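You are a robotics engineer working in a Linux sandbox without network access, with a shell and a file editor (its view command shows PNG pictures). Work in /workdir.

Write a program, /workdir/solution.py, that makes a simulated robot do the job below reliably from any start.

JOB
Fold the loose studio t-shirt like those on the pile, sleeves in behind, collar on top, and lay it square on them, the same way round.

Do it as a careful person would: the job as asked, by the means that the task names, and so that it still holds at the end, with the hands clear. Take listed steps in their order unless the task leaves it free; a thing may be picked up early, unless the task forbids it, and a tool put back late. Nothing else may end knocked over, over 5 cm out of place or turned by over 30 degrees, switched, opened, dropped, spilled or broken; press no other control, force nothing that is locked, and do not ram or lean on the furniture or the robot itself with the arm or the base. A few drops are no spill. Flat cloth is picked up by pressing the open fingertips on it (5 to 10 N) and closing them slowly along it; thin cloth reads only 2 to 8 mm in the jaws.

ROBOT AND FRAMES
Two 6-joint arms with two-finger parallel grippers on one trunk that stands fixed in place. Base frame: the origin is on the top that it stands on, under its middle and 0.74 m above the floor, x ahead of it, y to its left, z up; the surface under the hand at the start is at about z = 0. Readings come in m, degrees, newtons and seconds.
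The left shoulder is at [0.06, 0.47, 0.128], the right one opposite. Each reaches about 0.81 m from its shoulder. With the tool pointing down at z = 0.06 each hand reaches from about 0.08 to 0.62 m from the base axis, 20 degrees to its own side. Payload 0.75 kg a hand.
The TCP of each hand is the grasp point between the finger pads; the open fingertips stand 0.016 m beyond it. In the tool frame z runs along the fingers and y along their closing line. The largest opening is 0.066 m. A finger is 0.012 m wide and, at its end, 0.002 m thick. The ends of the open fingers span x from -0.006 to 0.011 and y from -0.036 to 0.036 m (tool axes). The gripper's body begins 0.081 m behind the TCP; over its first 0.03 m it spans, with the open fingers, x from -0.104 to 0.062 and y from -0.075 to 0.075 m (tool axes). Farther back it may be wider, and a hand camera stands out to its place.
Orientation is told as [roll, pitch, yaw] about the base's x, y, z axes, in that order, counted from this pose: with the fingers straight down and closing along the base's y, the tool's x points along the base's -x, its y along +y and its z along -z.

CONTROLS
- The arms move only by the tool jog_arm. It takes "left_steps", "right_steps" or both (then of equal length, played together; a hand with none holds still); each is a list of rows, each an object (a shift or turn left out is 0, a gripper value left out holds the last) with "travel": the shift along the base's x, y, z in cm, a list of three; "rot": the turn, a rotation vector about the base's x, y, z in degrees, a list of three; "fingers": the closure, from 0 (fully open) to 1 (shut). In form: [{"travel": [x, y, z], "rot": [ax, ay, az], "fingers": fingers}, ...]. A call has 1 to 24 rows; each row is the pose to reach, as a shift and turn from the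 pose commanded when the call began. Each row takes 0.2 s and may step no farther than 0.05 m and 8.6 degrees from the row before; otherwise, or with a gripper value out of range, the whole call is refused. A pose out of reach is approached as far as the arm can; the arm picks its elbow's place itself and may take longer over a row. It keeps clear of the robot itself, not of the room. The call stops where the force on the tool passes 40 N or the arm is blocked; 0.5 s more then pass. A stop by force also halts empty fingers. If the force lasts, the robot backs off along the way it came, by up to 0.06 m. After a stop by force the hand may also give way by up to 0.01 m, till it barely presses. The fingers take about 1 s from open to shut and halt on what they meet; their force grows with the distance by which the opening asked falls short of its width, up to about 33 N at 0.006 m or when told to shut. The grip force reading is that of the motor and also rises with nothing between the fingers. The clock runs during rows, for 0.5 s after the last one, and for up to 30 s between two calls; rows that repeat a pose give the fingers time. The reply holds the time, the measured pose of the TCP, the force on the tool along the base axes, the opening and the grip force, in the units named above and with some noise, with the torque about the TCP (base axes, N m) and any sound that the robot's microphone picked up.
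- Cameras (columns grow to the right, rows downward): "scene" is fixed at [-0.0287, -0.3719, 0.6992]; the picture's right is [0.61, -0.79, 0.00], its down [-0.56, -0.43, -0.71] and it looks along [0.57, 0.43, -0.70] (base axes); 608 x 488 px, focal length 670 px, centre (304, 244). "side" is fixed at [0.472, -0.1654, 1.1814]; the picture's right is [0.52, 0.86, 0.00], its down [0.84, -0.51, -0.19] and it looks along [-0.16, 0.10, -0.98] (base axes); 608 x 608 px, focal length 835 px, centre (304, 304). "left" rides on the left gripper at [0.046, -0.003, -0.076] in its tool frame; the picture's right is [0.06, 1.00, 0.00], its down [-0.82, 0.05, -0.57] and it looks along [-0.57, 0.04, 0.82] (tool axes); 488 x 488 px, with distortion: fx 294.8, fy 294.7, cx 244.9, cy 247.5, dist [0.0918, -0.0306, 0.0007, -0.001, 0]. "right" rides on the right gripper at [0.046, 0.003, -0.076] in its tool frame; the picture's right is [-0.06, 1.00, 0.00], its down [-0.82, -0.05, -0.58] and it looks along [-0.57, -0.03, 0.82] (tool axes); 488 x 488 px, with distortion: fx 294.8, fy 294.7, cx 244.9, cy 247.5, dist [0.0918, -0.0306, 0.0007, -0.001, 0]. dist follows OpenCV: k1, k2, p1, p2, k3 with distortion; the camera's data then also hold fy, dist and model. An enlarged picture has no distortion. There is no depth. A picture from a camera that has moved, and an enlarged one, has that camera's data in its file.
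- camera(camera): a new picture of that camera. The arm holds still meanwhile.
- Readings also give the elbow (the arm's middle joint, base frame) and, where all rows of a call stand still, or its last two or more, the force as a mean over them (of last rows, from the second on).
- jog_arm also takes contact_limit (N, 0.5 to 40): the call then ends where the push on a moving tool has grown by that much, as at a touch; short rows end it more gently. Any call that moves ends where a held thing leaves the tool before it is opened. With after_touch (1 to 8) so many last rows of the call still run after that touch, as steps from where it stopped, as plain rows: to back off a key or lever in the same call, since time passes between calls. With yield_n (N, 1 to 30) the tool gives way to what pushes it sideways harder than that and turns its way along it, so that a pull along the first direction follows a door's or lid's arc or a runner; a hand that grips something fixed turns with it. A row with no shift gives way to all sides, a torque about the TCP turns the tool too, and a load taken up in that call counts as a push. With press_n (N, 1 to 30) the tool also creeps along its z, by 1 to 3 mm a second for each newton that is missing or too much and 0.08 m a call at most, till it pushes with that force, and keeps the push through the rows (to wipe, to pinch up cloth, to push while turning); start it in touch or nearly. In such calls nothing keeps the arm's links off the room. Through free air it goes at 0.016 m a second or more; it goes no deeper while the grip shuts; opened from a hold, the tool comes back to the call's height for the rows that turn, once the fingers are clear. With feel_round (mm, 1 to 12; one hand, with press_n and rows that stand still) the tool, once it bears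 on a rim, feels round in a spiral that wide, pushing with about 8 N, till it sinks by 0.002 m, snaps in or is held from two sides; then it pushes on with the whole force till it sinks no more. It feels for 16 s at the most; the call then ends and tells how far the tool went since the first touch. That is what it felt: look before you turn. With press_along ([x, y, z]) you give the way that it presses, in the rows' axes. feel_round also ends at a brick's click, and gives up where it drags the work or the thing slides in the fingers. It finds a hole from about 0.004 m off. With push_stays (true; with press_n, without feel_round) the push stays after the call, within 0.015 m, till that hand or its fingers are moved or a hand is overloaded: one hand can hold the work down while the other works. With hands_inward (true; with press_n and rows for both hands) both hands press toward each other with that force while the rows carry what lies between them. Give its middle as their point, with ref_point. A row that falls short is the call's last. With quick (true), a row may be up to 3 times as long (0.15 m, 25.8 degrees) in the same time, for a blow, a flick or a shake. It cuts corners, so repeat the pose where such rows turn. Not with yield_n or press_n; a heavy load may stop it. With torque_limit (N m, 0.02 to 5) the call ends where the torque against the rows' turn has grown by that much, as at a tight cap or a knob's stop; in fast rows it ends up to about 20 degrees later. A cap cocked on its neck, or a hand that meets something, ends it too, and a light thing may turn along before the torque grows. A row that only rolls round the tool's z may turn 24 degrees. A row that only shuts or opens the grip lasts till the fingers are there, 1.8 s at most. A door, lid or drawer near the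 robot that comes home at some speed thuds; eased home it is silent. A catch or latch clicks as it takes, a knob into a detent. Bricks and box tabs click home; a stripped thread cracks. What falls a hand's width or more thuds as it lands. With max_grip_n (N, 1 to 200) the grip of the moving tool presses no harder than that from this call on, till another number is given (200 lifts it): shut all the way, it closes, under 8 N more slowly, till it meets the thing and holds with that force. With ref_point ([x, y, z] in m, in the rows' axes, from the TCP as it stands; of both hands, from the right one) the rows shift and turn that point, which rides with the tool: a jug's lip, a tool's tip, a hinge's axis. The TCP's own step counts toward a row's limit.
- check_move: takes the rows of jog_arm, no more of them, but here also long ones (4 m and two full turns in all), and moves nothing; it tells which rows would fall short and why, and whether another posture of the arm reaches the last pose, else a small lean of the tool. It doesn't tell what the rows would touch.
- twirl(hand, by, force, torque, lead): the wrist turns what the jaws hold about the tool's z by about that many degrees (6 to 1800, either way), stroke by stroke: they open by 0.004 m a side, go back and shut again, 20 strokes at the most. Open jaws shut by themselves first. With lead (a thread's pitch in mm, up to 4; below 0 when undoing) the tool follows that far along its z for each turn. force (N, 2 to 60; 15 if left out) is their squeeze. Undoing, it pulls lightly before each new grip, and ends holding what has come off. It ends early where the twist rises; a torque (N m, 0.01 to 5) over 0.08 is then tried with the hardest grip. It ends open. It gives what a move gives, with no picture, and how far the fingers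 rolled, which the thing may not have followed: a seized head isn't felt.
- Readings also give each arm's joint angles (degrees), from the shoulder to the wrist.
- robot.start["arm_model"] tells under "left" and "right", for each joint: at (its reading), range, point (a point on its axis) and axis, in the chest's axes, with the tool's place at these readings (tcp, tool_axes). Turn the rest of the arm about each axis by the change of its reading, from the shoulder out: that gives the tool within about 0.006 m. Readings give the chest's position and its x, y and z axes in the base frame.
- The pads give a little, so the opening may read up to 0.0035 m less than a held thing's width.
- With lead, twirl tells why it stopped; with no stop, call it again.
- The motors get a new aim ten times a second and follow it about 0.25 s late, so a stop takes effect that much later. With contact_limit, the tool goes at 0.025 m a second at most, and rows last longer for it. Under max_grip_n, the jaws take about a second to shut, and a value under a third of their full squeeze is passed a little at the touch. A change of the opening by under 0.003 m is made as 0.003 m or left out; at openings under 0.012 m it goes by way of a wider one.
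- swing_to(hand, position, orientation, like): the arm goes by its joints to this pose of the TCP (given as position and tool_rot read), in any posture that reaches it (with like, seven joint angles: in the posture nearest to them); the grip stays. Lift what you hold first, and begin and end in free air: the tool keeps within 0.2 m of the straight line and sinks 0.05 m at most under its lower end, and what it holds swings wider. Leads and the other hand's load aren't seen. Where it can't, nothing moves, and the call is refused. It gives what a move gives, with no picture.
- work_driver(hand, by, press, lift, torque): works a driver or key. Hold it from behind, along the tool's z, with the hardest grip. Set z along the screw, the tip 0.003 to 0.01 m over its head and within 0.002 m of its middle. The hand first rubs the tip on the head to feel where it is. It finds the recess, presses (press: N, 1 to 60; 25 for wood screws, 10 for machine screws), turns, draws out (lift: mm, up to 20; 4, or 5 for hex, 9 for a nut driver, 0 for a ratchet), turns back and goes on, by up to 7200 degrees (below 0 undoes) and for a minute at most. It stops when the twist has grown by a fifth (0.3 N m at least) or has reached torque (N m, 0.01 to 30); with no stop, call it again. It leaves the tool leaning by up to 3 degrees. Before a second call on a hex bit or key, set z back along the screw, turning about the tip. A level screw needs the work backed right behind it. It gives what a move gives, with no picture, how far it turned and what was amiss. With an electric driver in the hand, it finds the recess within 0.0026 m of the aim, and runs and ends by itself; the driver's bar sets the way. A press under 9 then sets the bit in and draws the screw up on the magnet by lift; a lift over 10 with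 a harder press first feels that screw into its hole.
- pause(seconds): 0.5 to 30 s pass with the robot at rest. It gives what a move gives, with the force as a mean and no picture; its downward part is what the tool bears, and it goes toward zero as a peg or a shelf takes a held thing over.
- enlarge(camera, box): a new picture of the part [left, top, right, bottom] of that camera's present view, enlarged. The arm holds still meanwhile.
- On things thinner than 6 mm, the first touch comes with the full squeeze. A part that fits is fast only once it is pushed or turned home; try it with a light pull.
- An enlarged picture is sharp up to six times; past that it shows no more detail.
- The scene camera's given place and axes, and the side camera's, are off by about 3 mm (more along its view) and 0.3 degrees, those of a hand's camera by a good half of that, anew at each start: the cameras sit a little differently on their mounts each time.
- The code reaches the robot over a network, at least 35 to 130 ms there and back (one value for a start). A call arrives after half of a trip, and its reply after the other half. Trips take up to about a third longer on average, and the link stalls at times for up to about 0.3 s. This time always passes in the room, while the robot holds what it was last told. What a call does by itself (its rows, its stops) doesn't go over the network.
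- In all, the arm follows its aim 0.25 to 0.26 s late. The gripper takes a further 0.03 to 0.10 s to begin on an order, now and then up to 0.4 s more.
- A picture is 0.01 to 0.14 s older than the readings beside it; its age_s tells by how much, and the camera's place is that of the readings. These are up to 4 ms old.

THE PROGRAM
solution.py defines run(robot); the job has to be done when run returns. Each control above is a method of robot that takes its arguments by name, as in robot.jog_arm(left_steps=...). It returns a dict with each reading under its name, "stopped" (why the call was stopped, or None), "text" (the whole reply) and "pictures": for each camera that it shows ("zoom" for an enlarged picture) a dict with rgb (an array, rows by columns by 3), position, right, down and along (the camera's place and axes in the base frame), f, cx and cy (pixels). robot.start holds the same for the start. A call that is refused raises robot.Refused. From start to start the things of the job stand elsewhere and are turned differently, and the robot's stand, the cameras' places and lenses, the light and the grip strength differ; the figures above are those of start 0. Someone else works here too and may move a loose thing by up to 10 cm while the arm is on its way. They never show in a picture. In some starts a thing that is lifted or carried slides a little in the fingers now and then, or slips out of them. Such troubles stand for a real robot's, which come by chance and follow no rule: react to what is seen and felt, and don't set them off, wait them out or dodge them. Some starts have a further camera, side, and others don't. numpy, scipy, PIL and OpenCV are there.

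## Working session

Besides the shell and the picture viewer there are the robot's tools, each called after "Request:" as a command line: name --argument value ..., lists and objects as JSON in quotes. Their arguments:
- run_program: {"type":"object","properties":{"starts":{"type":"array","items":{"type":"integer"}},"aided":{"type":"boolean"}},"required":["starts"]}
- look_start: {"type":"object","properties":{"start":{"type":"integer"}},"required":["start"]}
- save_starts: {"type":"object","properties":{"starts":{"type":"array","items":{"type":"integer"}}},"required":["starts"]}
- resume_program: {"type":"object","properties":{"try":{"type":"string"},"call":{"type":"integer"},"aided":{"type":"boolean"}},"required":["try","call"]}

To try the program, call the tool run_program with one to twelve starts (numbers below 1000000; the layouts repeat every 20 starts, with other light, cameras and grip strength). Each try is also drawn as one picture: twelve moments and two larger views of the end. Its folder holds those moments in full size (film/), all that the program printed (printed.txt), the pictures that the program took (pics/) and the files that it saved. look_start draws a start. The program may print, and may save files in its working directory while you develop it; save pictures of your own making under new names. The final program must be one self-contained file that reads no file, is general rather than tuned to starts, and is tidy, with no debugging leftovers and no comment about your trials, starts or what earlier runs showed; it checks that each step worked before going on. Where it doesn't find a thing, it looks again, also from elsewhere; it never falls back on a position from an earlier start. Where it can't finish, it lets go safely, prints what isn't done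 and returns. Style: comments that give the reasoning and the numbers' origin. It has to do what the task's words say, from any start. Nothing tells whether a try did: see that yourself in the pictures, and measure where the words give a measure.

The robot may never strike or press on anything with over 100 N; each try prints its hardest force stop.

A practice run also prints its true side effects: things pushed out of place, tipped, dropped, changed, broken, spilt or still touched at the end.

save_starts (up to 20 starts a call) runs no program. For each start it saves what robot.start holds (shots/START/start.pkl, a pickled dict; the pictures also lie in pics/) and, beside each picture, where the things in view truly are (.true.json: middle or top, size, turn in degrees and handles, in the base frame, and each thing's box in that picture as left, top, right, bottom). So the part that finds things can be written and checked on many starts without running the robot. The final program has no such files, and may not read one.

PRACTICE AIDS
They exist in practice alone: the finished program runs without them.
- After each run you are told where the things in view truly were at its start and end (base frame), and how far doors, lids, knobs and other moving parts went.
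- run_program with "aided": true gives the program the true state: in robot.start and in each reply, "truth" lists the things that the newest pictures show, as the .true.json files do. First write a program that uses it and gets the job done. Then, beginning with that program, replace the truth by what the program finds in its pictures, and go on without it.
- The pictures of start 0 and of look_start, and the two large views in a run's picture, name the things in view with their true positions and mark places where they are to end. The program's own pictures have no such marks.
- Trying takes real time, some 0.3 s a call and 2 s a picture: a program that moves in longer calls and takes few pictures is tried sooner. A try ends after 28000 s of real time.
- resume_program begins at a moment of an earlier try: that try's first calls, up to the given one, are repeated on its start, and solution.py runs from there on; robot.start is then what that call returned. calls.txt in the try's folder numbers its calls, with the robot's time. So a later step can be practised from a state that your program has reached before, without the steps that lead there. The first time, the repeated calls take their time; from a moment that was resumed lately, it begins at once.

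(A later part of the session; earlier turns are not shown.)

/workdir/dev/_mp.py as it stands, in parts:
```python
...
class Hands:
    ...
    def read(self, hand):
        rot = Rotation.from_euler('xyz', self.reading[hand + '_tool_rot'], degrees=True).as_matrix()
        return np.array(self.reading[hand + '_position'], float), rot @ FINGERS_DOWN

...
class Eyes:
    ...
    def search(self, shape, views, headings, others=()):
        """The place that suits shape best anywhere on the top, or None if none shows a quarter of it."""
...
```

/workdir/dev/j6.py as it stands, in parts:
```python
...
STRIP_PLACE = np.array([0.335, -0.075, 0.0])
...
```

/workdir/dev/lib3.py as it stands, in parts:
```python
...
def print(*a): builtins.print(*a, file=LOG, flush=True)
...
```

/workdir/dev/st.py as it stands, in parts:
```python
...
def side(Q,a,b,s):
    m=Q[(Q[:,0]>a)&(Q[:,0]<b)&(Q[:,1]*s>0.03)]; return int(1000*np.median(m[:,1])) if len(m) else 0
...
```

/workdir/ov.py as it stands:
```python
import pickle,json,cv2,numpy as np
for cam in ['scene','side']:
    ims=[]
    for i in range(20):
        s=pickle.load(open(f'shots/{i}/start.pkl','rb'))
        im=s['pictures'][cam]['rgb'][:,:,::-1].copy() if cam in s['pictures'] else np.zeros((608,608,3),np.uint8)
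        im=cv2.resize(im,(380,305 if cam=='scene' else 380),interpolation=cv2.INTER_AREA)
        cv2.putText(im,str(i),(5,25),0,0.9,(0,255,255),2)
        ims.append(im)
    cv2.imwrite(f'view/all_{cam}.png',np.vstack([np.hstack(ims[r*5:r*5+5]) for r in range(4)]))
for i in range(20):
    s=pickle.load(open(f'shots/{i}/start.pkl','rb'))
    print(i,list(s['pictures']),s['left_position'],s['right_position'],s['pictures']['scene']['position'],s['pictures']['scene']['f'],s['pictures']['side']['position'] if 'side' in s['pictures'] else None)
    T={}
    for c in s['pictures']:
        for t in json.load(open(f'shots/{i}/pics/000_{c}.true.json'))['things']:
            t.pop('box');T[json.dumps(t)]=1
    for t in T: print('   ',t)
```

View /workdir/view/m.png

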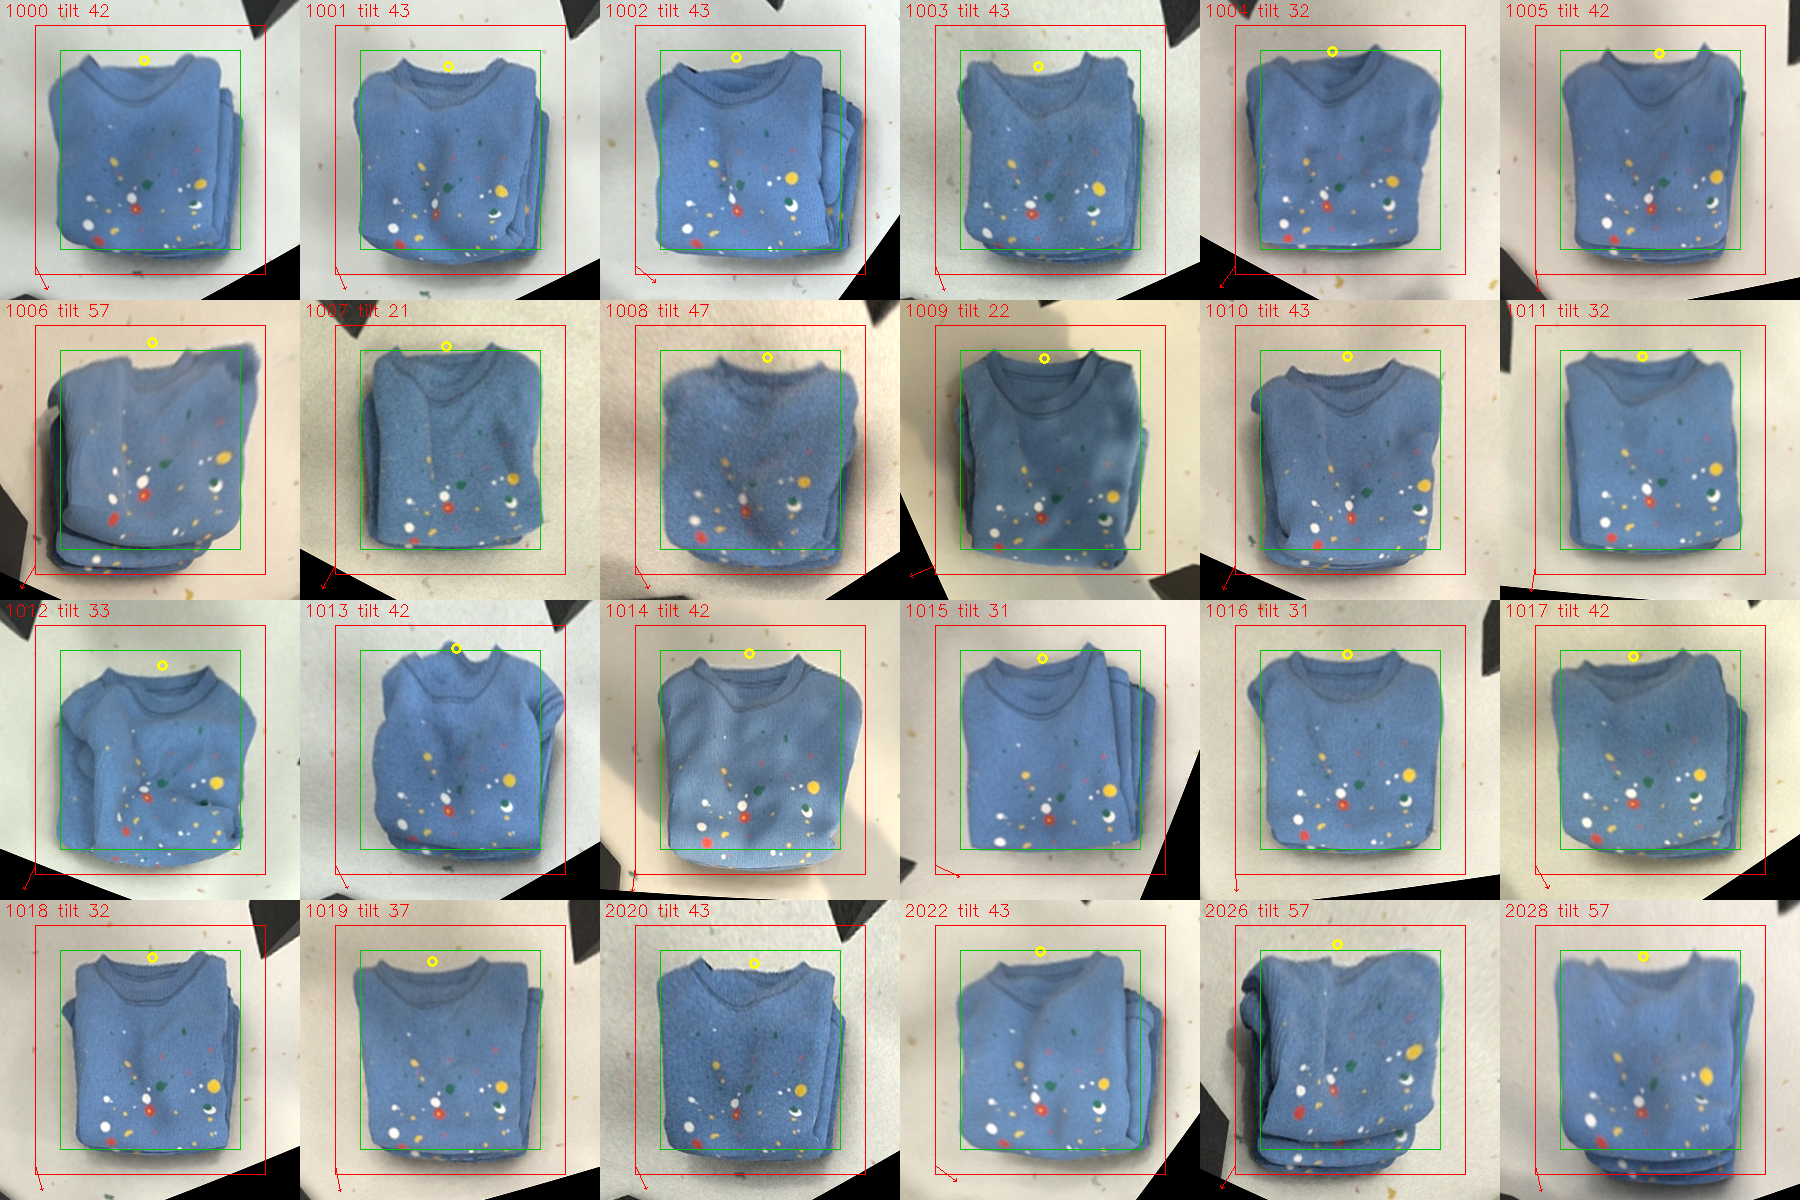

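```bash
cd /workdir/dev && cat ov.py | head -50; cat > sq.py <<'E'
# sq.py RUNS: skew of the halves against the pinch positions as read
import re,sys,glob,numpy as np
ints=lambda s:np.array(re.findall(r'-?\d+',s),int)
A=[]
for run in sys.argv[1:]:
  for f in sorted(glob.glob(f'/workdir/runs/{run}_start*/log.txt')):
    L=open(f).read().split('\n'); st=int(f.split('start')[1].split('/')[0])
    try: iP=[i for i,l in enumerate(L) if l.startswith('P ')][0]; iS=[i for i,l in enumerate(L) if l.startswith('S ')][-1]
    except IndexError: continue
    T=ints([l for l in L[iS:iP] if 'tips' in l][-1]).reshape(2,3)
    def m(l):
        p=ints(l.split('own')[1]); b=ints(l.split('box')[1].split('own')[0]).reshape(4,2); b=b[np.argsort(b[:,0])]; bk=b[:2][np.argsort(-b[:2,1])]; fr=b[2:][np.argsort(-b[2:,1])]
        return p[:4].reshape(2,2),p[4:8].reshape(2,2),p[8:10],bk,fr
    hem,cuff,n,bk,fr=m(L[iS+1]); H,C,N,BK,FR=m(L[iP+1])
    back=np.degrees(np.arctan2(BK[1,0]-BK[0,0],BK[0,1]-BK[1,1])); ax=np.degrees(np.arctan2(N[1]-BK[:,1].mean(),N[0]-BK[:,0].mean()))
    A.append([st,T[0,0]-T[1,0],T[:,0].mean(),T[0,1]-T[1,1],n[1],hem[:,1].mean(),fr[1,1],bk[1,1],fr[0,1],bk[0,1],ax-back,N[1]-H[:,1].mean(),N[1],N[0]-H[:,0].mean()])
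A=np.array(A); names='st dAlong along dAcross sNeck sHem sFR sBR sFL sBL | skew n-hem neckY n-hemX'.split(); names.remove('|'); print(names); print(A.mean(0).round(1)); print(A.std(0).round(1))
print(np.corrcoef(A.T)[-4:,1:].round(2))
E
python3 sq.py 058 040; python3 sq.py 031 032 033 036 037 038 039
```

```text
# ov.py RUN starts half spec... ; spec = cam:k:(x,y,z|P|R) using the run's calibrated camera
import sys, os, importlib.util
from common import *
spec=importlib.util.spec_from_file_location('sol','/workdir/dev/_mp.py'); 
open('/workdir/dev/_mp.py','w').write(open('/workdir/dev/m2.py').read()+open('/workdir/dev/p2.py').read())
S=importlib.util.module_from_spec(spec); spec.loader.exec_module(S)
class Run:
    def __init__(s,pre,st):
        s.dir=f'/workdir/runs/{pre}_start{st}'; s.D=pickle.load(open(s.dir+'/dump.pkl','rb'))
        fs=[f for f in sorted(glob.glob(s.dir+'/pics/*.png')) if not os.path.basename(f).startswith('000')]
        for d,f in zip(s.D,fs): d['file']=f; assert d['camera'] in f
        class R: start=load(int(st)%20)[0]
        s.hands=S.Hands(R); s.eyes=S.Eyes(R,s.hands)
    def pick(s,cam,k):
        if k[0].isalpha():
            tag=k.rstrip('-0123456789'); k=k[len(tag):] or '0'
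            return [d for d in s.D if d['camera']==cam and d.get('tag')==tag][int(k)]
        return [d for d in s.D if d['camera']==cam][int(k)]
    def view(s,d):
        p=loadpic(d['file']); s.eyes.error=dict(d['error']); return S.View(d['camera'],p,d['angles'])
    def pic(s,d):
        p=loadpic(d['file']); v=S.View.__new__(S.View); v.camera=d['camera']; v.angles=d['angles']; v.place=p['position']; v.axes=np.array([p[k] for k in ('right','down','along')]).T
        pl,fr=s.eyes.stand(v,d['error'][d['camera']]); p.update(position=pl,right=fr[:,0],down=fr[:,1],along=fr[:,2]); return p
    def truth(s,d):
        sh=pl=None
        for e in s.D:
            for t in e['truth'] or []:
                if 'own_corners' in t: sh=t
                elif t.get('size',[0])[0]==0.18 and t['centre'][2]>0.02: pl=t
            if e is d: break
        return sh,pl
if __name__=='__main__':
  pre=sys.argv[1]; starts=sys.argv[2].split(','); half=float(sys.argv[3]); per=int(os.environ.get('PER',6)); n=int(os.environ.get('N',300)); blocks=[]
  RS={s:Run(pre,s) for s in starts}
  for b0 in range(0,len(starts),per):
    for sp in sys.argv[4:]:
      cam,k,where=sp.split(':'); row=[]
      for s in starts[b0:b0+per]:
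        im=np.zeros((n,n,3),np.uint8)
        try:
            R=RS[s]; d=R.pick(cam,k); p=R.pic(d); yaw=0; sh,pl=R.truth(d)
            if where=='P':
                pl=pl or load(int(s)%20)[2][-1]; c=np.array(pl['centre'][:2]); z=0.055; yaw=(pl['yaw']+180)%180-90
            elif where!='R': c=np.array([float(x) for x in where.split(',')]); z=c[2]; c=c[:2]
            if where=='R': im=cv2.resize(p['rgb'][:,:,::-1],(n,n),interpolation=cv2.INTER_AREA)
            else:
                t=np.radians(yaw); u=np.array([np.cos(t),np.sin(t)]); v=np.array([-u[1],u[0]])
                im=ortho(p,c,u,v,(-half,half),(-half,half),2*half/n,z)[:n,:n,::-1].copy()
            im=np.clip(im*(215/np.percentile(im,90)),0,255).astype(np.uint8)
            if where!='R':
['st', 'dAlong', 'along', 'dAcross', 'sNeck', 'sHem', 'sFR', 'sBR', 'sFL', 'sBL', 'skew', 'n-hem', 'neckY', 'n-hemX']
[ 1.6359e+03  0.0000e+00  9.0000e-01 -5.9000e+00  3.0000e-01  4.1000e+00
 -6.5100e+01 -7.6500e+01  6.6500e+01  7.5400e+01  2.2000e+00 -1.9000e+00
  7.0000e-01  1.9500e+01]
[84.3  2.2  0.9  1.9  3.4  3.3  8.8  2.7  8.7  3.1  2.8 16.7  9.7  6.7]
[[ 0.19 -0.13  0.23  0.14 -0.15  0.65  0.03 -0.37  0.03  1.    0.72  0.82
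   0.22]
 [ 0.28 -0.21  0.08  0.04 -0.05  0.69  0.18 -0.22  0.14  0.72  1.    0.81
   0.07]
 [ 0.31 -0.07  0.03  0.39 -0.06  0.57  0.06 -0.41  0.15  0.82  0.81  1.
  -0.01]
 [ 0.1  -0.05  0.3  -0.47  0.09  0.43  0.26  0.15 -0.1   0.22  0.07 -0.01
   1.  ]]Traceback (most recent call last):
  File "/workdir/dev/sq.py", line 10, in <module>
    T=ints([l for l in L[iS:iP] if 'tips' in l][-1]).reshape(2,3)
           ~~~~~~~~~~~~~~~~~~~~~~~~~~~~~~~~~~~~^^^^
IndexError: list index out of range
```

```bash
cd /workdir/dev && cat > cf.py <<'E'
# cf.py RUNS: true sleeve tips and neck in the strip (base axes, from STRIP_PLACE) and in the packet
import re,sys,glob,numpy as np
ints=lambda s:np.array(re.findall(r'-?\d+',s),int)
A=[]
for run in sys.argv[1:]:
  for f in sorted(glob.glob(f'/workdir/runs/{run}_start*/log.txt')):
    L=open(f).read().split('\n'); st=int(f.split('start')[1].split('/')[0])
    try: iP=[i for i,l in enumerate(L) if l.startswith('P ')][0]; iS=[i for i,l in enumerate(L) if l.startswith('S ')][-1]
    except IndexError: continue
    def m(l):
        x,y,h=map(float,re.search(r'\((-?\d+) (-?\d+)\) (-?[\d.]+)',l).groups()); p=ints(l.split('own')[1]).reshape(5,2); c,s=np.cos(np.radians(h)),np.sin(np.radians(h))
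        return p,p@np.array([[c,s],[-s,c]])+[x-335,y+75],h
    p,b,h=m(L[iS+1]); P,B,H=m(L[iP+1]); g=[ints(l.split(']')[1]) for l in L[:iS] if l.startswith('grip')][-2:]
    row=[st,*g[0],*g[1],*b[:,1].round(),h,p[2,1]-p[4,1],p[3,1]-p[4,1],p[4,0]-p[2,0],p[4,0]-p[3,0],P[2,1]-P[4,1],P[3,1]-P[4,1],P[4,1],ints(L[iP])[1]]
    A.append(row)
    if 1: print(run,*['%5.0f'%a for a in row])
print('    st  slL leanL slR leanR | hemL hemR cuffR cuffL neck  h | cR-n cL-n xR xL | P: cR-n cL-n neck W'); A=np.array(A); print('   ',*['%5.0f'%a for a in A.mean(0)]); print('   ',*['%5.1f'%a for a in A.std(0)])
E
python3 cf.py 040 058; python3 cf.py 036 037 | tail -3;  python3 cf.py 031 032 033 | tail -3
```

```text
040  1501     0     0    30    32    60    -7    62   -68    -5    -3    62   -67   100    81    28   -44    -1   179
040  1502     0   -12     0     8    25     1    67   -54     9    -0    58   -63    93    75    18   -28     6   176
040  1503     0     0    30    32    38     9    70   -57    -1    -3    67   -60    83    73    44   -46    -4   169
040  1508     0     0     0    28    32    12    54   -61     1    -4    48   -66    85    74   -16   -65    22   181
040  1512     0     0     0    16    35     7    78   -56     0    -2    75   -59    91    83    52   -57   -14   167
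040  1516     0     0     0    16    28    -6    64   -64     1    -2    61   -67    88    76    38   -57     2   167
040  1608     0     0     0    28    37     3    76   -53     2    -1    71   -57    91    80    15   -24    -2   166
040  1612     0     0     0    16    25     1    69   -58     3    -2    63   -64    89    78    39   -13    -8   174
040  1613     0     0     0    32    28    12    75   -54     4    -2    68   -60    94    74     4   -44     4   172
040  1614     0     0    15    32    34     5    76   -46     3    -2    70   -52    89    81    52   -57    -3   168
040  1621     0     0    25    32    38     3    58   -34    -7    -3    60   -32    90    76   -15   -57    22   189
040  1622     0   -12     0     8    29     4    57   -54     7    -2    47   -63    88    73   -23   -37    13   184
058  1700     0    -4    20    32    33    16    81   -43     4    -2    73   -50   100    78    37   -33    -8   163
058  1701     0     0    25    32    36     0    68   -57    -1    -2    67   -58    89    76    40   -51    -3   165
058  1702     0   -12     0     8    30    -1    63   -56     5    -2    55   -63    93    77     5   -64     9   171
058  1703     0     0    30    32    39    10    63   -55     1    -4    57   -61    82    73    26   -54     1   178
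058  1708     0     0     0    28    42     7    66   -65     4    -3    58   -73    84    80     5   -53    10   181
058  1712     0     0     0    16    32     2    64   -57     5    -2    56   -65    83    80    37   -57    -3   163
058  1713     0     0     0    28    33    10    76   -46    -0    -2    73   -49    90    79    36   -50     2   167
058  1715     0    -4     0    24    35     0    74   -63    -3    -2    75   -62    92    73    62   -13   -16   166
058  1716     0     0     0    16    26    -3    69   -63     6    -1    62   -70    86    78    52   -40    -4   164
058  1717     0     0    30    32    27   -35    52   -64    -5     1    58   -58    91    78    12   -57     5   182
058  1721     0     0    25    32    32     5    74   -54    -1    -2    72   -56    90    75    62   -14   -15   169
058  1722     0   -12     0     8    31    -1    64   -49     3    -1    59   -53    91    73     9   -34     1   179
    st  slL leanL slR leanR | hemL hemR cuffR cuffL neck  h | cR-n cL-n xR xL | P: cR-n cL-n neck W
     1636     0    -2    10    24    34     2    68   -55     1    -2    63   -60    90    77    26   -44     1   172
     84.3   0.0   4.5  12.7   9.2   7.1   9.6   7.6   7.6   3.9   1.0   7.8   8.2   4.5   3.0  23.9  15.7   9.7   7.4
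    st  slL leanL slR leanR | hemL hemR cuffR cuffL neck  h | cR-n cL-n xR xL | P: cR-n cL-n neck W
     1460     0    -3     8    24    32    -3    68   -53     5    -1    61   -60    92    75    17   -45     1   173
     49.7   0.0   4.9  11.2   8.3   9.0  10.8   9.7   6.4   3.4   1.1  11.4   7.6   7.8   4.9  27.3  15.9   9.8  10.3
    st  slL leanL slR leanR | hemL hemR cuffR cuffL neck  h | cR-n cL-n xR xL | P: cR-n cL-n neck W
     1214     0    -4     6    23    31     2    70   -50     7    -1    62   -58    89    77    20   -48     3   171
     79.0   1.7   5.7   8.8  10.0   6.8  11.6   9.5   7.6   5.2   1.0  11.7   8.5   4.7   6.5  29.3  14.7   8.9   8.7
```

```bash
cd /workdir/dev && diff j5.py j6.py | grep '^<' | cut -c1-170; OMP_NUM_THREADS=1 python3 rr.py 41 57 | cut -c1-220; for k in $(seq 41 57); do head -1 ../runs/0${k}_start*/log.txt | cut -c1-200; done
```

```text
<         strip = Piece(STRIP, strip.values + [0, 0, X.get('skew', 0), 0, 0])
<         shift, inset, least = [(0, 0.021, 0.0045), (-0.008, 0.026, 0.0044), (0.008, 0.018, 0.003),
<         grips = {h: (strip.at(ahead, edge_at(strip, outline, ahead, SIDE[h]) - SIDE[h] * (inset + X.get('in' + h[0], 0)), 0.006),
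<         heading = X.get('heading', np.clip(self.pile.heading, -10, 20))
<         place = PACKET_PLACE + [0, X.get('y', 0), 0]
<         def held(ahead, z, roll=0, share=1.0, out=0.003, side=0, tilt=0):
<             centre = middle + share * (place - middle) + ahead * along + z * UP + side * across
<             return {h: (centre + SIDE[h] * (reach + out) * across + SIDE[h] * tilt * UP, turn(-roll * across) @ turn(yaw * UP) @ grips[h][1])
<         up = [held(*p) for p in X.get('up', [(0.07, 0.085, 0, 0.3), (0.16, 0.125, 0, 0.6), (0.23, 0.17), (0.2, 0.215)])]
<         down = [held(*p) for p in X.get('down', [(0.175, 0.185), (0.1, 0.155, 4), (0.02, 0.11, 9), (-0.06, 0.042, 12)])]
<         if X.get('peek'):
<             peek(self, 'pinched')
<             for w in up + down: hands.move(w, free=w is not down[-1]); peek(self, 'way')
<         else:
<             hands.move(*up); peek(self, 'top')
<             hands.move(*down, step=0.049, free=False)
<         self.fold = Piece(PACKET, [*place[:2], heading, *PACKET.size])
< 
< 
< X = {}
< def peek(job, tag):
<     r = job.hands.robot.camera(camera='scene'); job.eyes.view('scene', r)
<     T = [t for t in r['truth'] if 'own_corners' in t]
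<     if T:
<         l, g = job.hands.tip('left')[0], job.hands.tip('right')[0]; o = (l + g) / 2 * [1, 1, 0]; F = np.array([*axes(heading_of(l - g) - 90), UP])
<         c = (np.array(T[0]['own_corners'] + [T[0]['neck']]) - o) @ F.T
<         log('PEEK', tag, 'z', mm(l[2]), 'neck', mm(c[4]), 'Rtip', mm(c[2]), 'Ltip', mm(c[3]), 'hemL', mm(c[0]), 'hemR', mm(c[1]))
41 1622 P 189 186 0.0067 0.0063 top R,L 0 0 | R,L -13 -39 hem 26 20 31 -40 neck 10 top 42 {'peek': 1}
42 1622 P 190 182 0.0069 0.0067 top R,L -9 -52 | R,L -9 -46 hem 20 15 30 -29 neck 11 top 37 {'inr': 0.02}
43 1622 P 191 178 0.0069 0.0059 top R,L -3 -63 | R,L -2 -55 hem 19 23 30 -28 neck 12 top 36 {'heading': 15}
44 none
45 1622 P 195 180 0.0076 0.0063 top R,L -3 -67 | R,L 3 -52 hem 22 28 33 -43 neck 11 top 42 {'up': [(0.07, 0.085, 0, 0.3), (0.16, 0.125
46 1622 P 195 184 0.0065 0.0067 top R,L 3 -60 | R,L 6 -43 hem 26 22 33 -40 neck 7 top 40 {'up': [(0.08, 0.07, 0, 0.3), (0.17, 0.1, 0
47 1622 P 194 183 0.0063 0.0055 top R,L 27 -52 | R,L 3 -51 hem 27 21 31 -52 neck 14 top 41 {'up': [(0.07, 0.085, 0, 0.3, 0.003, 0, -0.
48 1622 P 197 186 0.0071 0.0061 top R,L -16 -66 | R,L -6 -46 hem 28 19 35 -41 neck 11 top 40 {'up': [(0.07, 0.085, 0, 0.3, 0.003, 0.02),
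49 1622 P 194 182 0.0067 0.0071 top R,L -4 -60 | R,L -24 -58 hem 17 22 23 -59 neck 16 top 38 {'up': [(0.07, 0.085, 0, 0.3, 0.003, -0.015
50 1622 P 192 186 0.0067 0.0055 top R,L 6 -59 | R,L 4 -41 hem 15 33 32 -46 neck 15 top 41 {'up': [(0.07, 0.085, 0, 0.3, 0.003, 0, -0.
51 1622 P 192 183 0.0067 0.0059 top R,L -3 -67 | R,L 3 -45 hem 23 23 31 -37 neck 8 top 42 {'up': [(0.07, 0.085, 0, 0.3, 0.003, 0.005)
52 1621 P 206 175 0.0065 0.007 top R,L 11 -59 | R,L 17 -51 hem 40 30 60 -56 neck 12 top 41 {'up': [(0.07, 0.085, 0, 0.3), (0.16, 0.125
53 1508 P 191 174 0.0063 0.0069 top R,L -5 -60 | R,L -15 -60 hem 7 44 19 -26 neck 15 top 36 {'up': [(0.07, 0.085, 0, 0.3), (0.16, 0.125
54 1621 P 199 167 0.0088 0.0066 top R,L 19 -51 | R,L 18 -39 hem 13 37 31 -51 neck -1 top 45 {'heading': 3}
55 1621 P 203 169 0.007 0.0082 top R,L 16 -56 | R,L 10 -53 hem 40 43 51 -45 neck 13 top 44 {'skew': 3}
56 1621 P 206 166 0.0065 0.0065 top R,L 12 -55 | R,L 11 -47 hem 36 49 54 -46 neck 9 top 43 {}
57 1621 P 199 169 0.007 0.0066 top R,L 16 -55 | R,L 30 -38 hem 26 28 32 -32 neck 0 top 44 {'inr': 0.012}
K 1622 {'peek': 1}
K 1622 {'inr': 0.02}
K 1622 {'heading': 15}
K 1622 {'up': [(0.03, 0.08, 0, 0.3, 0.003, 0, -0.012), (0.07, 0.14, 0, 0.5, 0.003, 0, -0.015), (0.2, 0.215, 0, 1, 0.003, 0, -0.015)], 'down': [(0.175, 0.185, 0, 1, 0.003, 0, -0.008), (0.1, 0.155, 4), 
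K 1622 {'up': [(0.07, 0.085, 0, 0.3), (0.16, 0.125, 0, 0.6), (0.23, 0.17), (0.2, 0.215)]}
K 1622 {'up': [(0.08, 0.07, 0, 0.3), (0.17, 0.1, 0, 0.6), (0.25, 0.135), (0.24, 0.19), (0.2, 0.215)]}
K 1622 {'up': [(0.07, 0.085, 0, 0.3, 0.003, 0, -0.01), (0.16, 0.125, 0, 0.6, 0.003, 0, -0.015), (0.23, 0.17, 0, 1, 0.003, 0, -0.015), (0.2, 0.215, 0, 1, 0.003, 0, -0.01)]}
K 1622 {'up': [(0.07, 0.085, 0, 0.3, 0.003, 0.02), (0.16, 0.125, 0, 0.6, 0.003, 0.05), (0.23, 0.17, 0, 1, 0.003, 0.06), (0.2, 0.215, 0, 1, 0.003, 0.01)]}
K 1622 {'up': [(0.07, 0.085, 0, 0.3, 0.003, -0.015), (0.16, 0.125, 0, 0.6, 0.003, -0.04), (0.23, 0.17, 0, 1, 0.003, -0.03), (0.2, 0.215)]}
K 1622 {'up': [(0.07, 0.085, 0, 0.3, 0.003, 0, -0.005), (0.16, 0.125, 0, 0.6, 0.003, 0, -0.01), (0.23, 0.17, 0, 1, 0.003, 0, -0.01), (0.2, 0.215, 0, 1, 0.003, 0, -0.01)], 'down': [(0.175, 0.185, 0, 1,
K 1622 {'up': [(0.07, 0.085, 0, 0.3, 0.003, 0.005), (0.16, 0.125, 0, 0.6, 0.003, 0.015), (0.23, 0.17, 0, 1, 0.003, 0.025), (0.2, 0.215, 0, 1, 0.003, 0.025)], 'down': [(0.175, 0.185, 0, 1, 0.003, 0.025
K 1621 {'up': [(0.07, 0.085, 0, 0.3), (0.16, 0.125, 0, 0.6), (0.23, 0.17), (0.2, 0.215)]}
K 1508 {'up': [(0.07, 0.085, 0, 0.3), (0.16, 0.125, 0, 0.6), (0.23, 0.17), (0.2, 0.215)]}
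K 1621 {'heading': 3}
K 1621 {'skew': 3}
K 1621 {}
K 1621 {'inr': 0.012}
```

View /workdir/view/m.png

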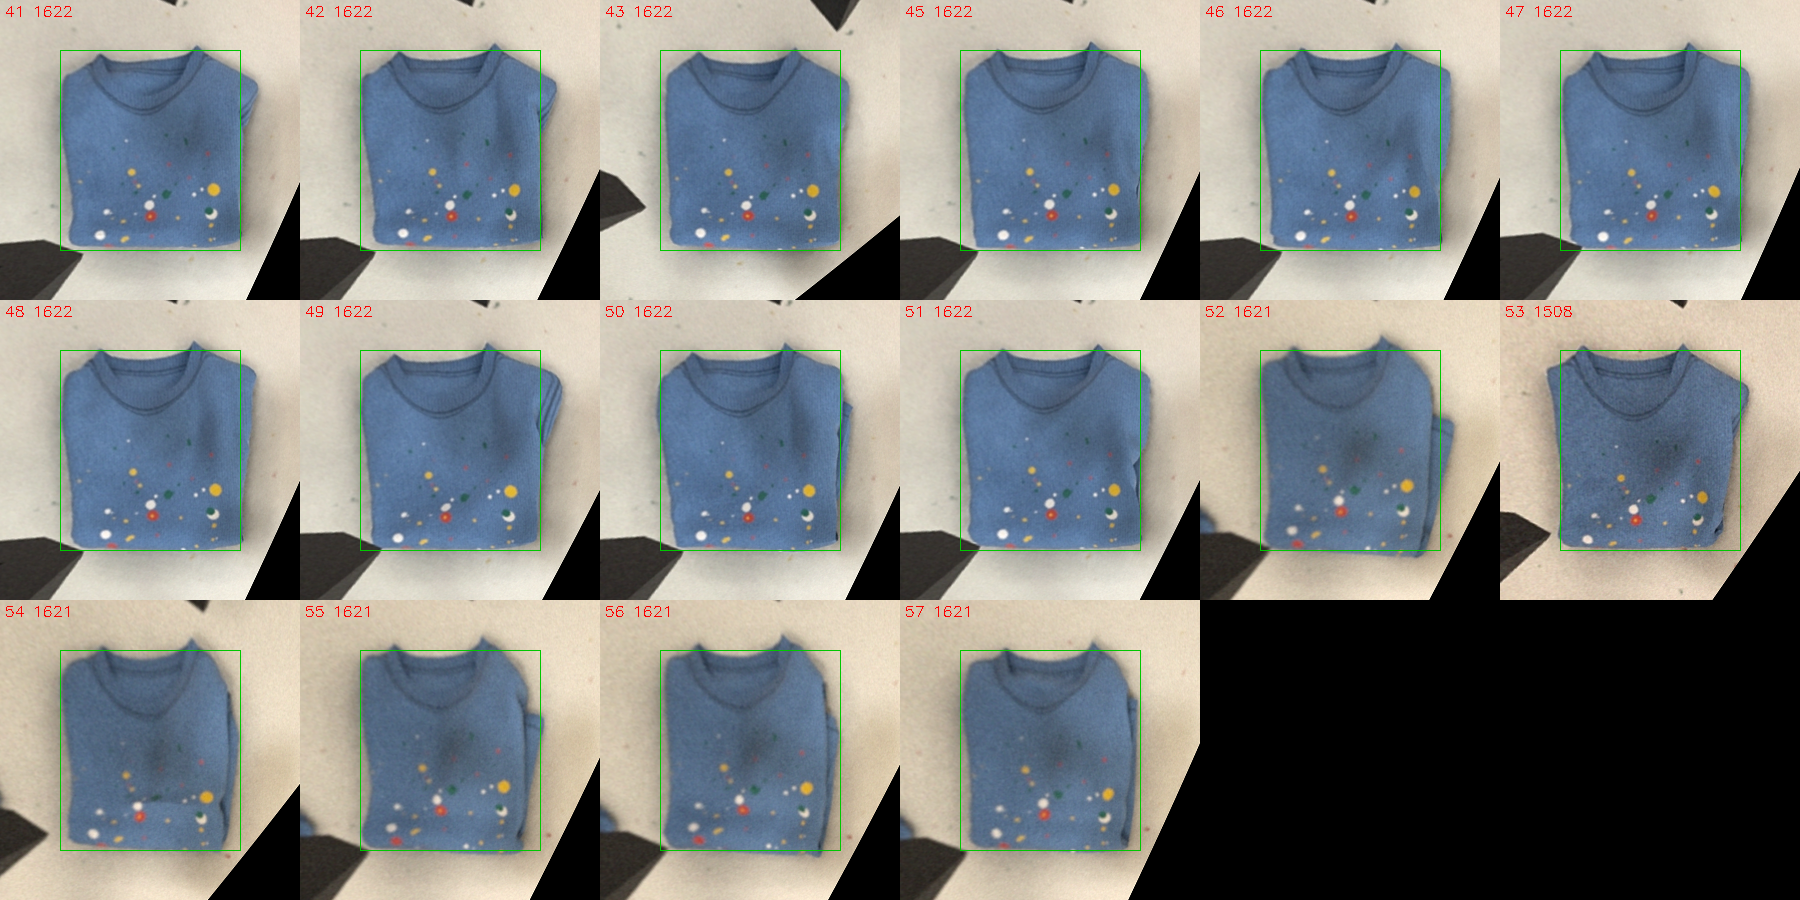

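```bash
cd /workdir/dev && cat x3.py; for d in ../runs/039_*; do echo $d; grep -E '^(PEEK|TR|peek|sw)' $d/log.txt | cut -c1-170 | head -12; done | head -80; ls ../runs/039_*/pics | head -60 | tr '\n' ' '
```

```text
# practice only: trace the true sleeve tip and hem corner through the swing; stop at the strip
def vary(k):
    import sys
    J = {}
    def peek(tag):
        r = J['robot'].camera(camera='side' if 'side' in J['robot'].start['pictures'] else 'scene')
        T = [t for t in r['truth'] if 'own_corners' in t]
        if T:
            c = np.array(T[0]['own_corners']); o = np.r_[STRIP_PLACE[:2], 0][:c.shape[1]]
            log('PEEK', tag, str(r.get('clock', r['text'][:40])).replace('\n', ' '), 'Rtip', mm(c[2] - o), 'hemR', mm(c[1] - o), 'Ltip', mm(c[3] - o), 'hand', mm(J['hands'].tip('right')[0] - STRIP_PLACE), mm(J['hands'].tip('left')[0] - STRIP_PLACE))
    m0, f0 = Hands.move, Hands.fingers
    def move(self, *ways, **o):
        m0(self, *ways, **o)
        f = sys._getframe(1)
        if f.f_code.co_name == 'fold_sides' and 'swing' in f.f_locals: peek('swing%d' % len(ways))
    def fingers(self, hands, *gaps, **o):
        f0(self, hands, *gaps, **o)
        if sys._getframe(1).f_code.co_name == 'fold_sides':
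            J.update(robot=self.robot, hands=self)
            for i in range(8): peek('hang'); self.robot.pause(seconds=0.5) if i > 3 else 0
            self.robot.pause(seconds=3)
            for i in range(4): peek('late')
    Hands.move, Hands.fingers = move, fingers
    def do(self):
        self.fold_sides(0); self.find_fold(0.48); say('P 0 0'); log('own', *[0] * 10, 'top 0')
    Job.do = do
../runs/039_start1601
PEEK hang taken Rtip [100  83  48] hemR [-203  101  137] Ltip [110 132 206] hand [146  94 344] [-184   99  344]
PEEK hang taken Rtip [100  82  48] hemR [-203  100  137] Ltip [110 131 206] hand [146  94 344] [-184   99  344]
PEEK hang taken Rtip [100  82  48] hemR [-203   99  137] Ltip [110 130 206] hand [146  94 344] [-184   99  344]
PEEK hang taken Rtip [100  82  48] hemR [-203   99  137] Ltip [110 130 206] hand [146  94 344] [-184   99  344]
PEEK hang taken Rtip [100  82  48] hemR [-203   99  137] Ltip [110 129 206] hand [146  94 344] [-184   99  344]
PEEK hang taken Rtip [100  83  49] hemR [-203  100  138] Ltip [111 130 207] hand [146  94 344] [-184   99  344]
PEEK hang taken Rtip [101  83  50] hemR [-203  101  138] Ltip [111 130 208] hand [146  94 344] [-184   99  344]
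PEEK hang taken Rtip [101  83  51] hemR [-203  101  138] Ltip [111 130 208] hand [146  94 344] [-184   99  344]
PEEK late taken Rtip [102  83  53] hemR [-202  101  140] Ltip [111 130 211] hand [146  94 344] [-184   99  344]
PEEK late taken Rtip [102  83  53] hemR [-202  101  140] Ltip [111 130 211] hand [146  94 344] [-184   99  344]
PEEK late taken Rtip [102  83  53] hemR [-202  101  140] Ltip [111 130 212] hand [146  94 344] [-184   99  344]
PEEK late taken Rtip [102  83  53] hemR [-202  101  140] Ltip [111 130 212] hand [146  94 344] [-184   99  344]
../runs/039_start1602
PEEK hang taken Rtip [109  75  55] hemR [-191  105  138] Ltip [112 115 204] hand [159  95 335] [-183   93  345]
PEEK hang taken Rtip [109  75  55] hemR [-191  105  138] Ltip [112 115 204] hand [159  95 335] [-183   93  345]
PEEK hang taken Rtip [109  75  55] hemR [-191  105  138] Ltip [112 115 204] hand [159  95 335] [-183   93  345]
PEEK hang taken Rtip [109  75  55] hemR [-191  104  138] Ltip [112 115 204] hand [159  95 335] [-183   93  345]
PEEK hang taken Rtip [108  75  55] hemR [-191  104  138] Ltip [112 115 204] hand [159  95 335] [-183   93  345]
PEEK hang taken Rtip [108  75  56] hemR [-191  104  139] Ltip [112 114 204] hand [159  95 335] [-183   93  345]
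PEEK hang taken Rtip [108  75  56] hemR [-191  104  139] Ltip [112 114 204] hand [159  95 335] [-183   93  345]
PEEK hang taken Rtip [108  75  56] hemR [-191  105  140] Ltip [112 114 204] hand [159  95 335] [-183   93  345]
PEEK late taken Rtip [108  75  58] hemR [-191  105  141] Ltip [112 114 206] hand [159  95 335] [-183   93  345]
PEEK late taken Rtip [108  75  58] hemR [-191  105  141] Ltip [112 114 206] hand [159  95 335] [-183   93  345]
PEEK late taken Rtip [108  75  58] hemR [-191  105  141] Ltip [112 114 206] hand [159  95 335] [-183   93  345]
PEEK late taken Rtip [108  75  58] hemR [-191  105  141] Ltip [112 114 206] hand [159  95 335] [-183   93  345]
../runs/039_start1603
PEEK hang taken Rtip [105  96  59] hemR [-202   81  138] Ltip [106 122 204] hand [152  95 355] [-184   96  345]
PEEK hang taken Rtip [105  96  59] hemR [-202   81  138] Ltip [106 122 204] hand [152  95 355] [-184   96  345]
PEEK hang taken Rtip [105  95  59] hemR [-202   81  138] Ltip [106 122 205] hand [152  95 355] [-184   96  345]
PEEK hang taken Rtip [105  95  59] hemR [-202   82  138] Ltip [106 122 205] hand [152  95 355] [-184   96  345]
PEEK hang taken Rtip [105  94  59] hemR [-202   83  138] Ltip [106 122 205] hand [152  95 355] [-184   96  345]
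PEEK hang taken Rtip [105  94  60] hemR [-202   83  138] Ltip [106 122 205] hand [152  95 355] [-184   96  345]
PEEK hang taken Rtip [105  95  60] hemR [-202   83  139] Ltip [107 122 206] hand [152  95 355] [-184   96  345]
PEEK hang taken Rtip [106  95  61] hemR [-202   83  139] Ltip [107 122 207] hand [152  95 355] [-184   96  345]
PEEK late taken Rtip [106  94  63] hemR [-201   84  140] Ltip [107 122 209] hand [152  95 355] [-184   96  345]
PEEK late taken Rtip [106  94  63] hemR [-201   84  140] Ltip [107 122 209] hand [152  95 355] [-184   96  345]
PEEK late taken Rtip [106  94  63] hemR [-201   84  140] Ltip [107 122 209] hand [152  95 355] [-184   96  345]
PEEK late taken Rtip [106  94  64] hemR [-201   84  140] Ltip [107 122 209] hand [152  95 355] [-184   96  345]
../runs/039_start1608
PEEK hang taken Rtip [115  97  70] hemR [-191   94  148] Ltip [110 113 211] hand [164 101 356] [-182   98  353]
PEEK hang taken Rtip [115  98  70] hemR [-191   92  148] Ltip [110 112 211] hand [164 101 356] [-182   98  353]
PEEK hang taken Rtip [115  99  71] hemR [-191   92  148] Ltip [110 112 211] hand [164 101 356] [-182   98  353]
PEEK hang taken Rtip [115  99  71] hemR [-191   92  148] Ltip [110 112 211] hand [164 101 356] [-182   98  353]
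PEEK hang taken Rtip [115  99  71] hemR [-191   94  148] Ltip [110 112 211] hand [164 101 356] [-182   98  353]
PEEK hang taken Rtip [115  98  71] hemR [-191   93  149] Ltip [110 112 212] hand [164 101 356] [-182   98  353]
PEEK hang taken Rtip [115  99  71] hemR [-192   94  149] Ltip [110 113 212] hand [164 101 356] [-182   98  353]
PEEK hang taken Rtip [115  99  72] hemR [-192   95  149] Ltip [110 113 212] hand [164 101 356] [-182   98  353]
PEEK late taken Rtip [115  99  73] hemR [-192   95  151] Ltip [110 112 214] hand [164 101 356] [-182   98  353]
PEEK late taken Rtip [115  99  73] hemR [-192   95  151] Ltip [110 112 214] hand [164 101 356] [-182   98  353]
PEEK late taken Rtip [115  99  73] hemR [-192   95  151] Ltip [110 112 214] hand [164 101 356] [-182   98  353]
PEEK late taken Rtip [115  99  73] hemR [-192   95  151] Ltip [110 112 214] hand [164 101 356] [-182   98  353]
../runs/039_start1616
PEEK hang taken Rtip [120  93  64] hemR [-190   86  126] Ltip [113 120 220] hand [162  96 356] [-182  100  337]
PEEK hang taken Rtip [120  93  64] hemR [-190   87  126] Ltip [113 119 220] hand [162  96 356] [-182  100  337]
PEEK hang taken Rtip [120  93  64] hemR [-190   88  126] Ltip [113 119 220] hand [162  96 356] [-182  100  337]
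PEEK hang taken Rtip [120  93  64] hemR [-190   89  126] Ltip [113 119 220] hand [162  96 356] [-182  100  337]
PEEK hang taken Rtip [120  93  64] hemR [-190   89  126] Ltip [113 119 220] hand [162  96 356] [-182  100  337]
PEEK hang taken Rtip [119  94  65] hemR [-190   88  127] Ltip [113 119 220] hand [162  96 356] [-182  100  337]
PEEK hang taken Rtip [119  94  65] hemR [-190   88  127] Ltip [113 119 220] hand [162  96 356] [-182  100  337]
PEEK hang taken Rtip [119  94  65] hemR [-190   88  128] Ltip [113 119 220] hand [162  96 356] [-182  100  337]
PEEK late taken Rtip [118  94  66] hemR [-191   88  130] Ltip [113 118 221] hand [162  96 356] [-182  100  337]
PEEK late taken Rtip [118  94  66] hemR [-191   88  130] Ltip [113 118 221] hand [162  96 356] [-182  100  337]
PEEK late taken Rtip [118  94  67] hemR [-191   88  130] Ltip [113 118 221] hand [162  96 356] [-182  100  337]
PEEK late taken Rtip [118  94  67] hemR [-191   88  130] Ltip [113 118 221] hand [162  96 356] [-182  100  337]
../runs/039_start1626
PEEK hang taken Rtip [105  89  67] hemR [-199   92  150] Ltip [112 113 217] hand [160  96 353] [-182   97  350]
PEEK hang taken Rtip [106  90  67] hemR [-199   94  150] Ltip [112 113 217] hand [160  96 353] [-182   97  350]
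PEEK hang taken Rtip [106  91  67] hemR [-199   95  150] Ltip [112 113 217] hand [160  96 353] [-182   97  350]
PEEK hang taken Rtip [106  93  67] hemR [-199   96  151] Ltip [112 113 217] hand [160  96 353] [-182   97  350]
PEEK hang taken Rtip [105  94  67] hemR [-199   96  151] Ltip [112 113 217] hand [160  96 353] [-182   97  350]
PEEK hang taken Rtip [106  91  68] hemR [-199   90  151] Ltip [112 113 218] hand [160  96 353] [-182   97  350]
PEEK hang taken Rtip [105  92  68] hemR [-199   95  151] Ltip [112 113 218] hand [160  96 353] [-182   97  350]
PEEK hang taken Rtip [106  92  68] hemR [-199   91  152] Ltip [112 113 218] hand [160  96 353] [-182   97  350]
PEEK late taken Rtip [106  92  70] hemR [-199   93  153] Ltip [113 112 220] hand [160  96 353] [-182   97  350]
PEEK late taken Rtip [106  92  70] hemR [-199   93  153] Ltip [113 112 220] hand [160  96 353] [-182   97  350]
PEEK late taken Rtip [106  92  70] hemR [-199   93  153] Ltip [113 112 220] hand [160  96 353] [-182   97  350]
PEEK late taken Rtip [106  92  70] hemR [-199   93  153] Ltip [113 112 220] hand [160  96 353] [-182   97  350]
../runs/039_start1601/pics: 000_left.json 000_left.png 000_right.json 000_right.png 000_scene.json 000_scene.png 000_side.json 000_side.png 002_left.json 002_left.png 003_scene.json 003_scene.png 004_side.json 004_side.png 006_right.json 006_right.png 007_left.json 007_left.png 010_left.json 010_left.png 012_left.json 012_left.png 016_scene.json 016_scene.png 017_side.json 017_side.png 028_side.json 028_side.png 029_side.json 029_side.png 030_side.json 030_side.png 031_side.json 031_side.png 032_side.json 032_side.png 034_side.json 034_side.png 036_side.json 036_side.png 038_side.json 038_side.png 042_side.json 042_side.png 043_side.json 043_side.png 044_side.json 044_side.png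 045_side.json 045_side.png 047_side.json 047_side.png 050_side.json 050_side.png 052_side.json 052_side.png 058_left.json 058_left.png 059_scene.json 
```

```bash
cd /workdir/dev && for d in ../runs/039_*; do echo ${d: -4} $(grep -E '^PEEK late' $d/log.txt | tail -1 | sed 's/PEEK late taken//; s/hemR.*hand/hand/; s/  */ /g' | cut -c1-42) '|' $(grep -E '^PEEK swing' $d/log.txt | sed 's/PEEK swing. taken//; s/hemR.*hand/hand/; s/\] \[.*/]/; s/  */ /g' | tr '\n' '|'); grep -A1 '^S ' $d/log.txt | tail -1 | sed 's/box.*own/own/'; done; python3 - <<'E'
import cv2,numpy as np,glob
ims=[]
for s in (1601,1602,1608,1616):
    fs=sorted(glob.glob(f'/workdir/runs/039_start{s}/pics/*side.png')); 
    ims.append([cv2.resize(cv2.imread(f),(440,440),interpolation=cv2.INTER_AREA) for f in fs[-4:]])
    print([f[-12:] for f in fs[-4:]])
cv2.imwrite('/workdir/view/m.png',np.vstack([np.hstack(r) for r in ims[:3]]))
E
```

```text
1601 Rtip [102 83 53] hand [146 94 344] [-184 | Rtip [101 25 4] hand [ 154 -137 148]| Rtip [100 47 3] hand [148 36 45]| Rtip [103 57 1] hand [152 60 18]|
    (331 -70) -1.3 L 381 W 149 top 25 own [-191   18][-184   -7][105  57][114 -61] neck [186  -1]
1602 Rtip [108 75 58] hand [159 95 335] [-183 | Rtip [102 26 3] hand [ 159 -134 136]| Rtip [101 37 1] hand [161 35 39]| Rtip [100 50 1] hand [160 58 10]|
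    (330 -69) -2.6 L 385 W 154 top 27 own [-192   14][-184  -14][99 48][109 -63] neck [188   5]
1603 Rtip [106 94 64] hand [152 95 355] [-184 | Rtip [100 33 4] hand [ 153 -133 146]| Rtip [98 44 3] hand [153 35 42]| Rtip [98 59 1] hand [154 59 18]|
    (330 -73) -3.7 L 382 W 150 top 24 own [-198   24][-193   -8][99 65][104 -56] neck [178  11]
1608 Rtip [115 99 73] hand [164 101 356] [-182 | Rtip [109 39 5] hand [ 164 -136 144]| Rtip [107 54 3] hand [163 34 41]| Rtip [109 73 1] hand [167 60 20]|
    (332 -64) -0.3 L 383 W 150 top 25 own [-192   24][-187   -9][105  64][104 -68] neck [188   2]
1616 Rtip [118 94 67] hand [162 96 356] [-182 | Rtip [84 53 5] hand [ 160 -134 140]| Rtip [83 67 4] hand [163 35 40]| Rtip [84 84 2] hand [164 61 18]|
    (334 -63) 0.0 L 388 W 154 top 22 own [-198   23][-199  -12][83 72][107 -66] neck [180  -7]
1626 Rtip [106 92 70] hand [160 96 353] [-182 | Rtip [91 35 5] hand [ 164 -133 137]| Rtip [92 57 4] hand [161 32 42]| Rtip [94 75 1] hand [163 59 15]|
    (328 -62) -1.1 L 383 W 148 top 22 own [-193   11][-192   -3][95 64][107 -66] neck [184  -1]
['047_side.png', '050_side.png', '052_side.png', '060_side.png']
['047_side.png', '050_side.png', '052_side.png', '060_side.png']
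['048_side.png', '050_side.png', '052_side.png', '061_side.png']
['048_side.png', '050_side.png', '052_side.png', '060_side.png']
```

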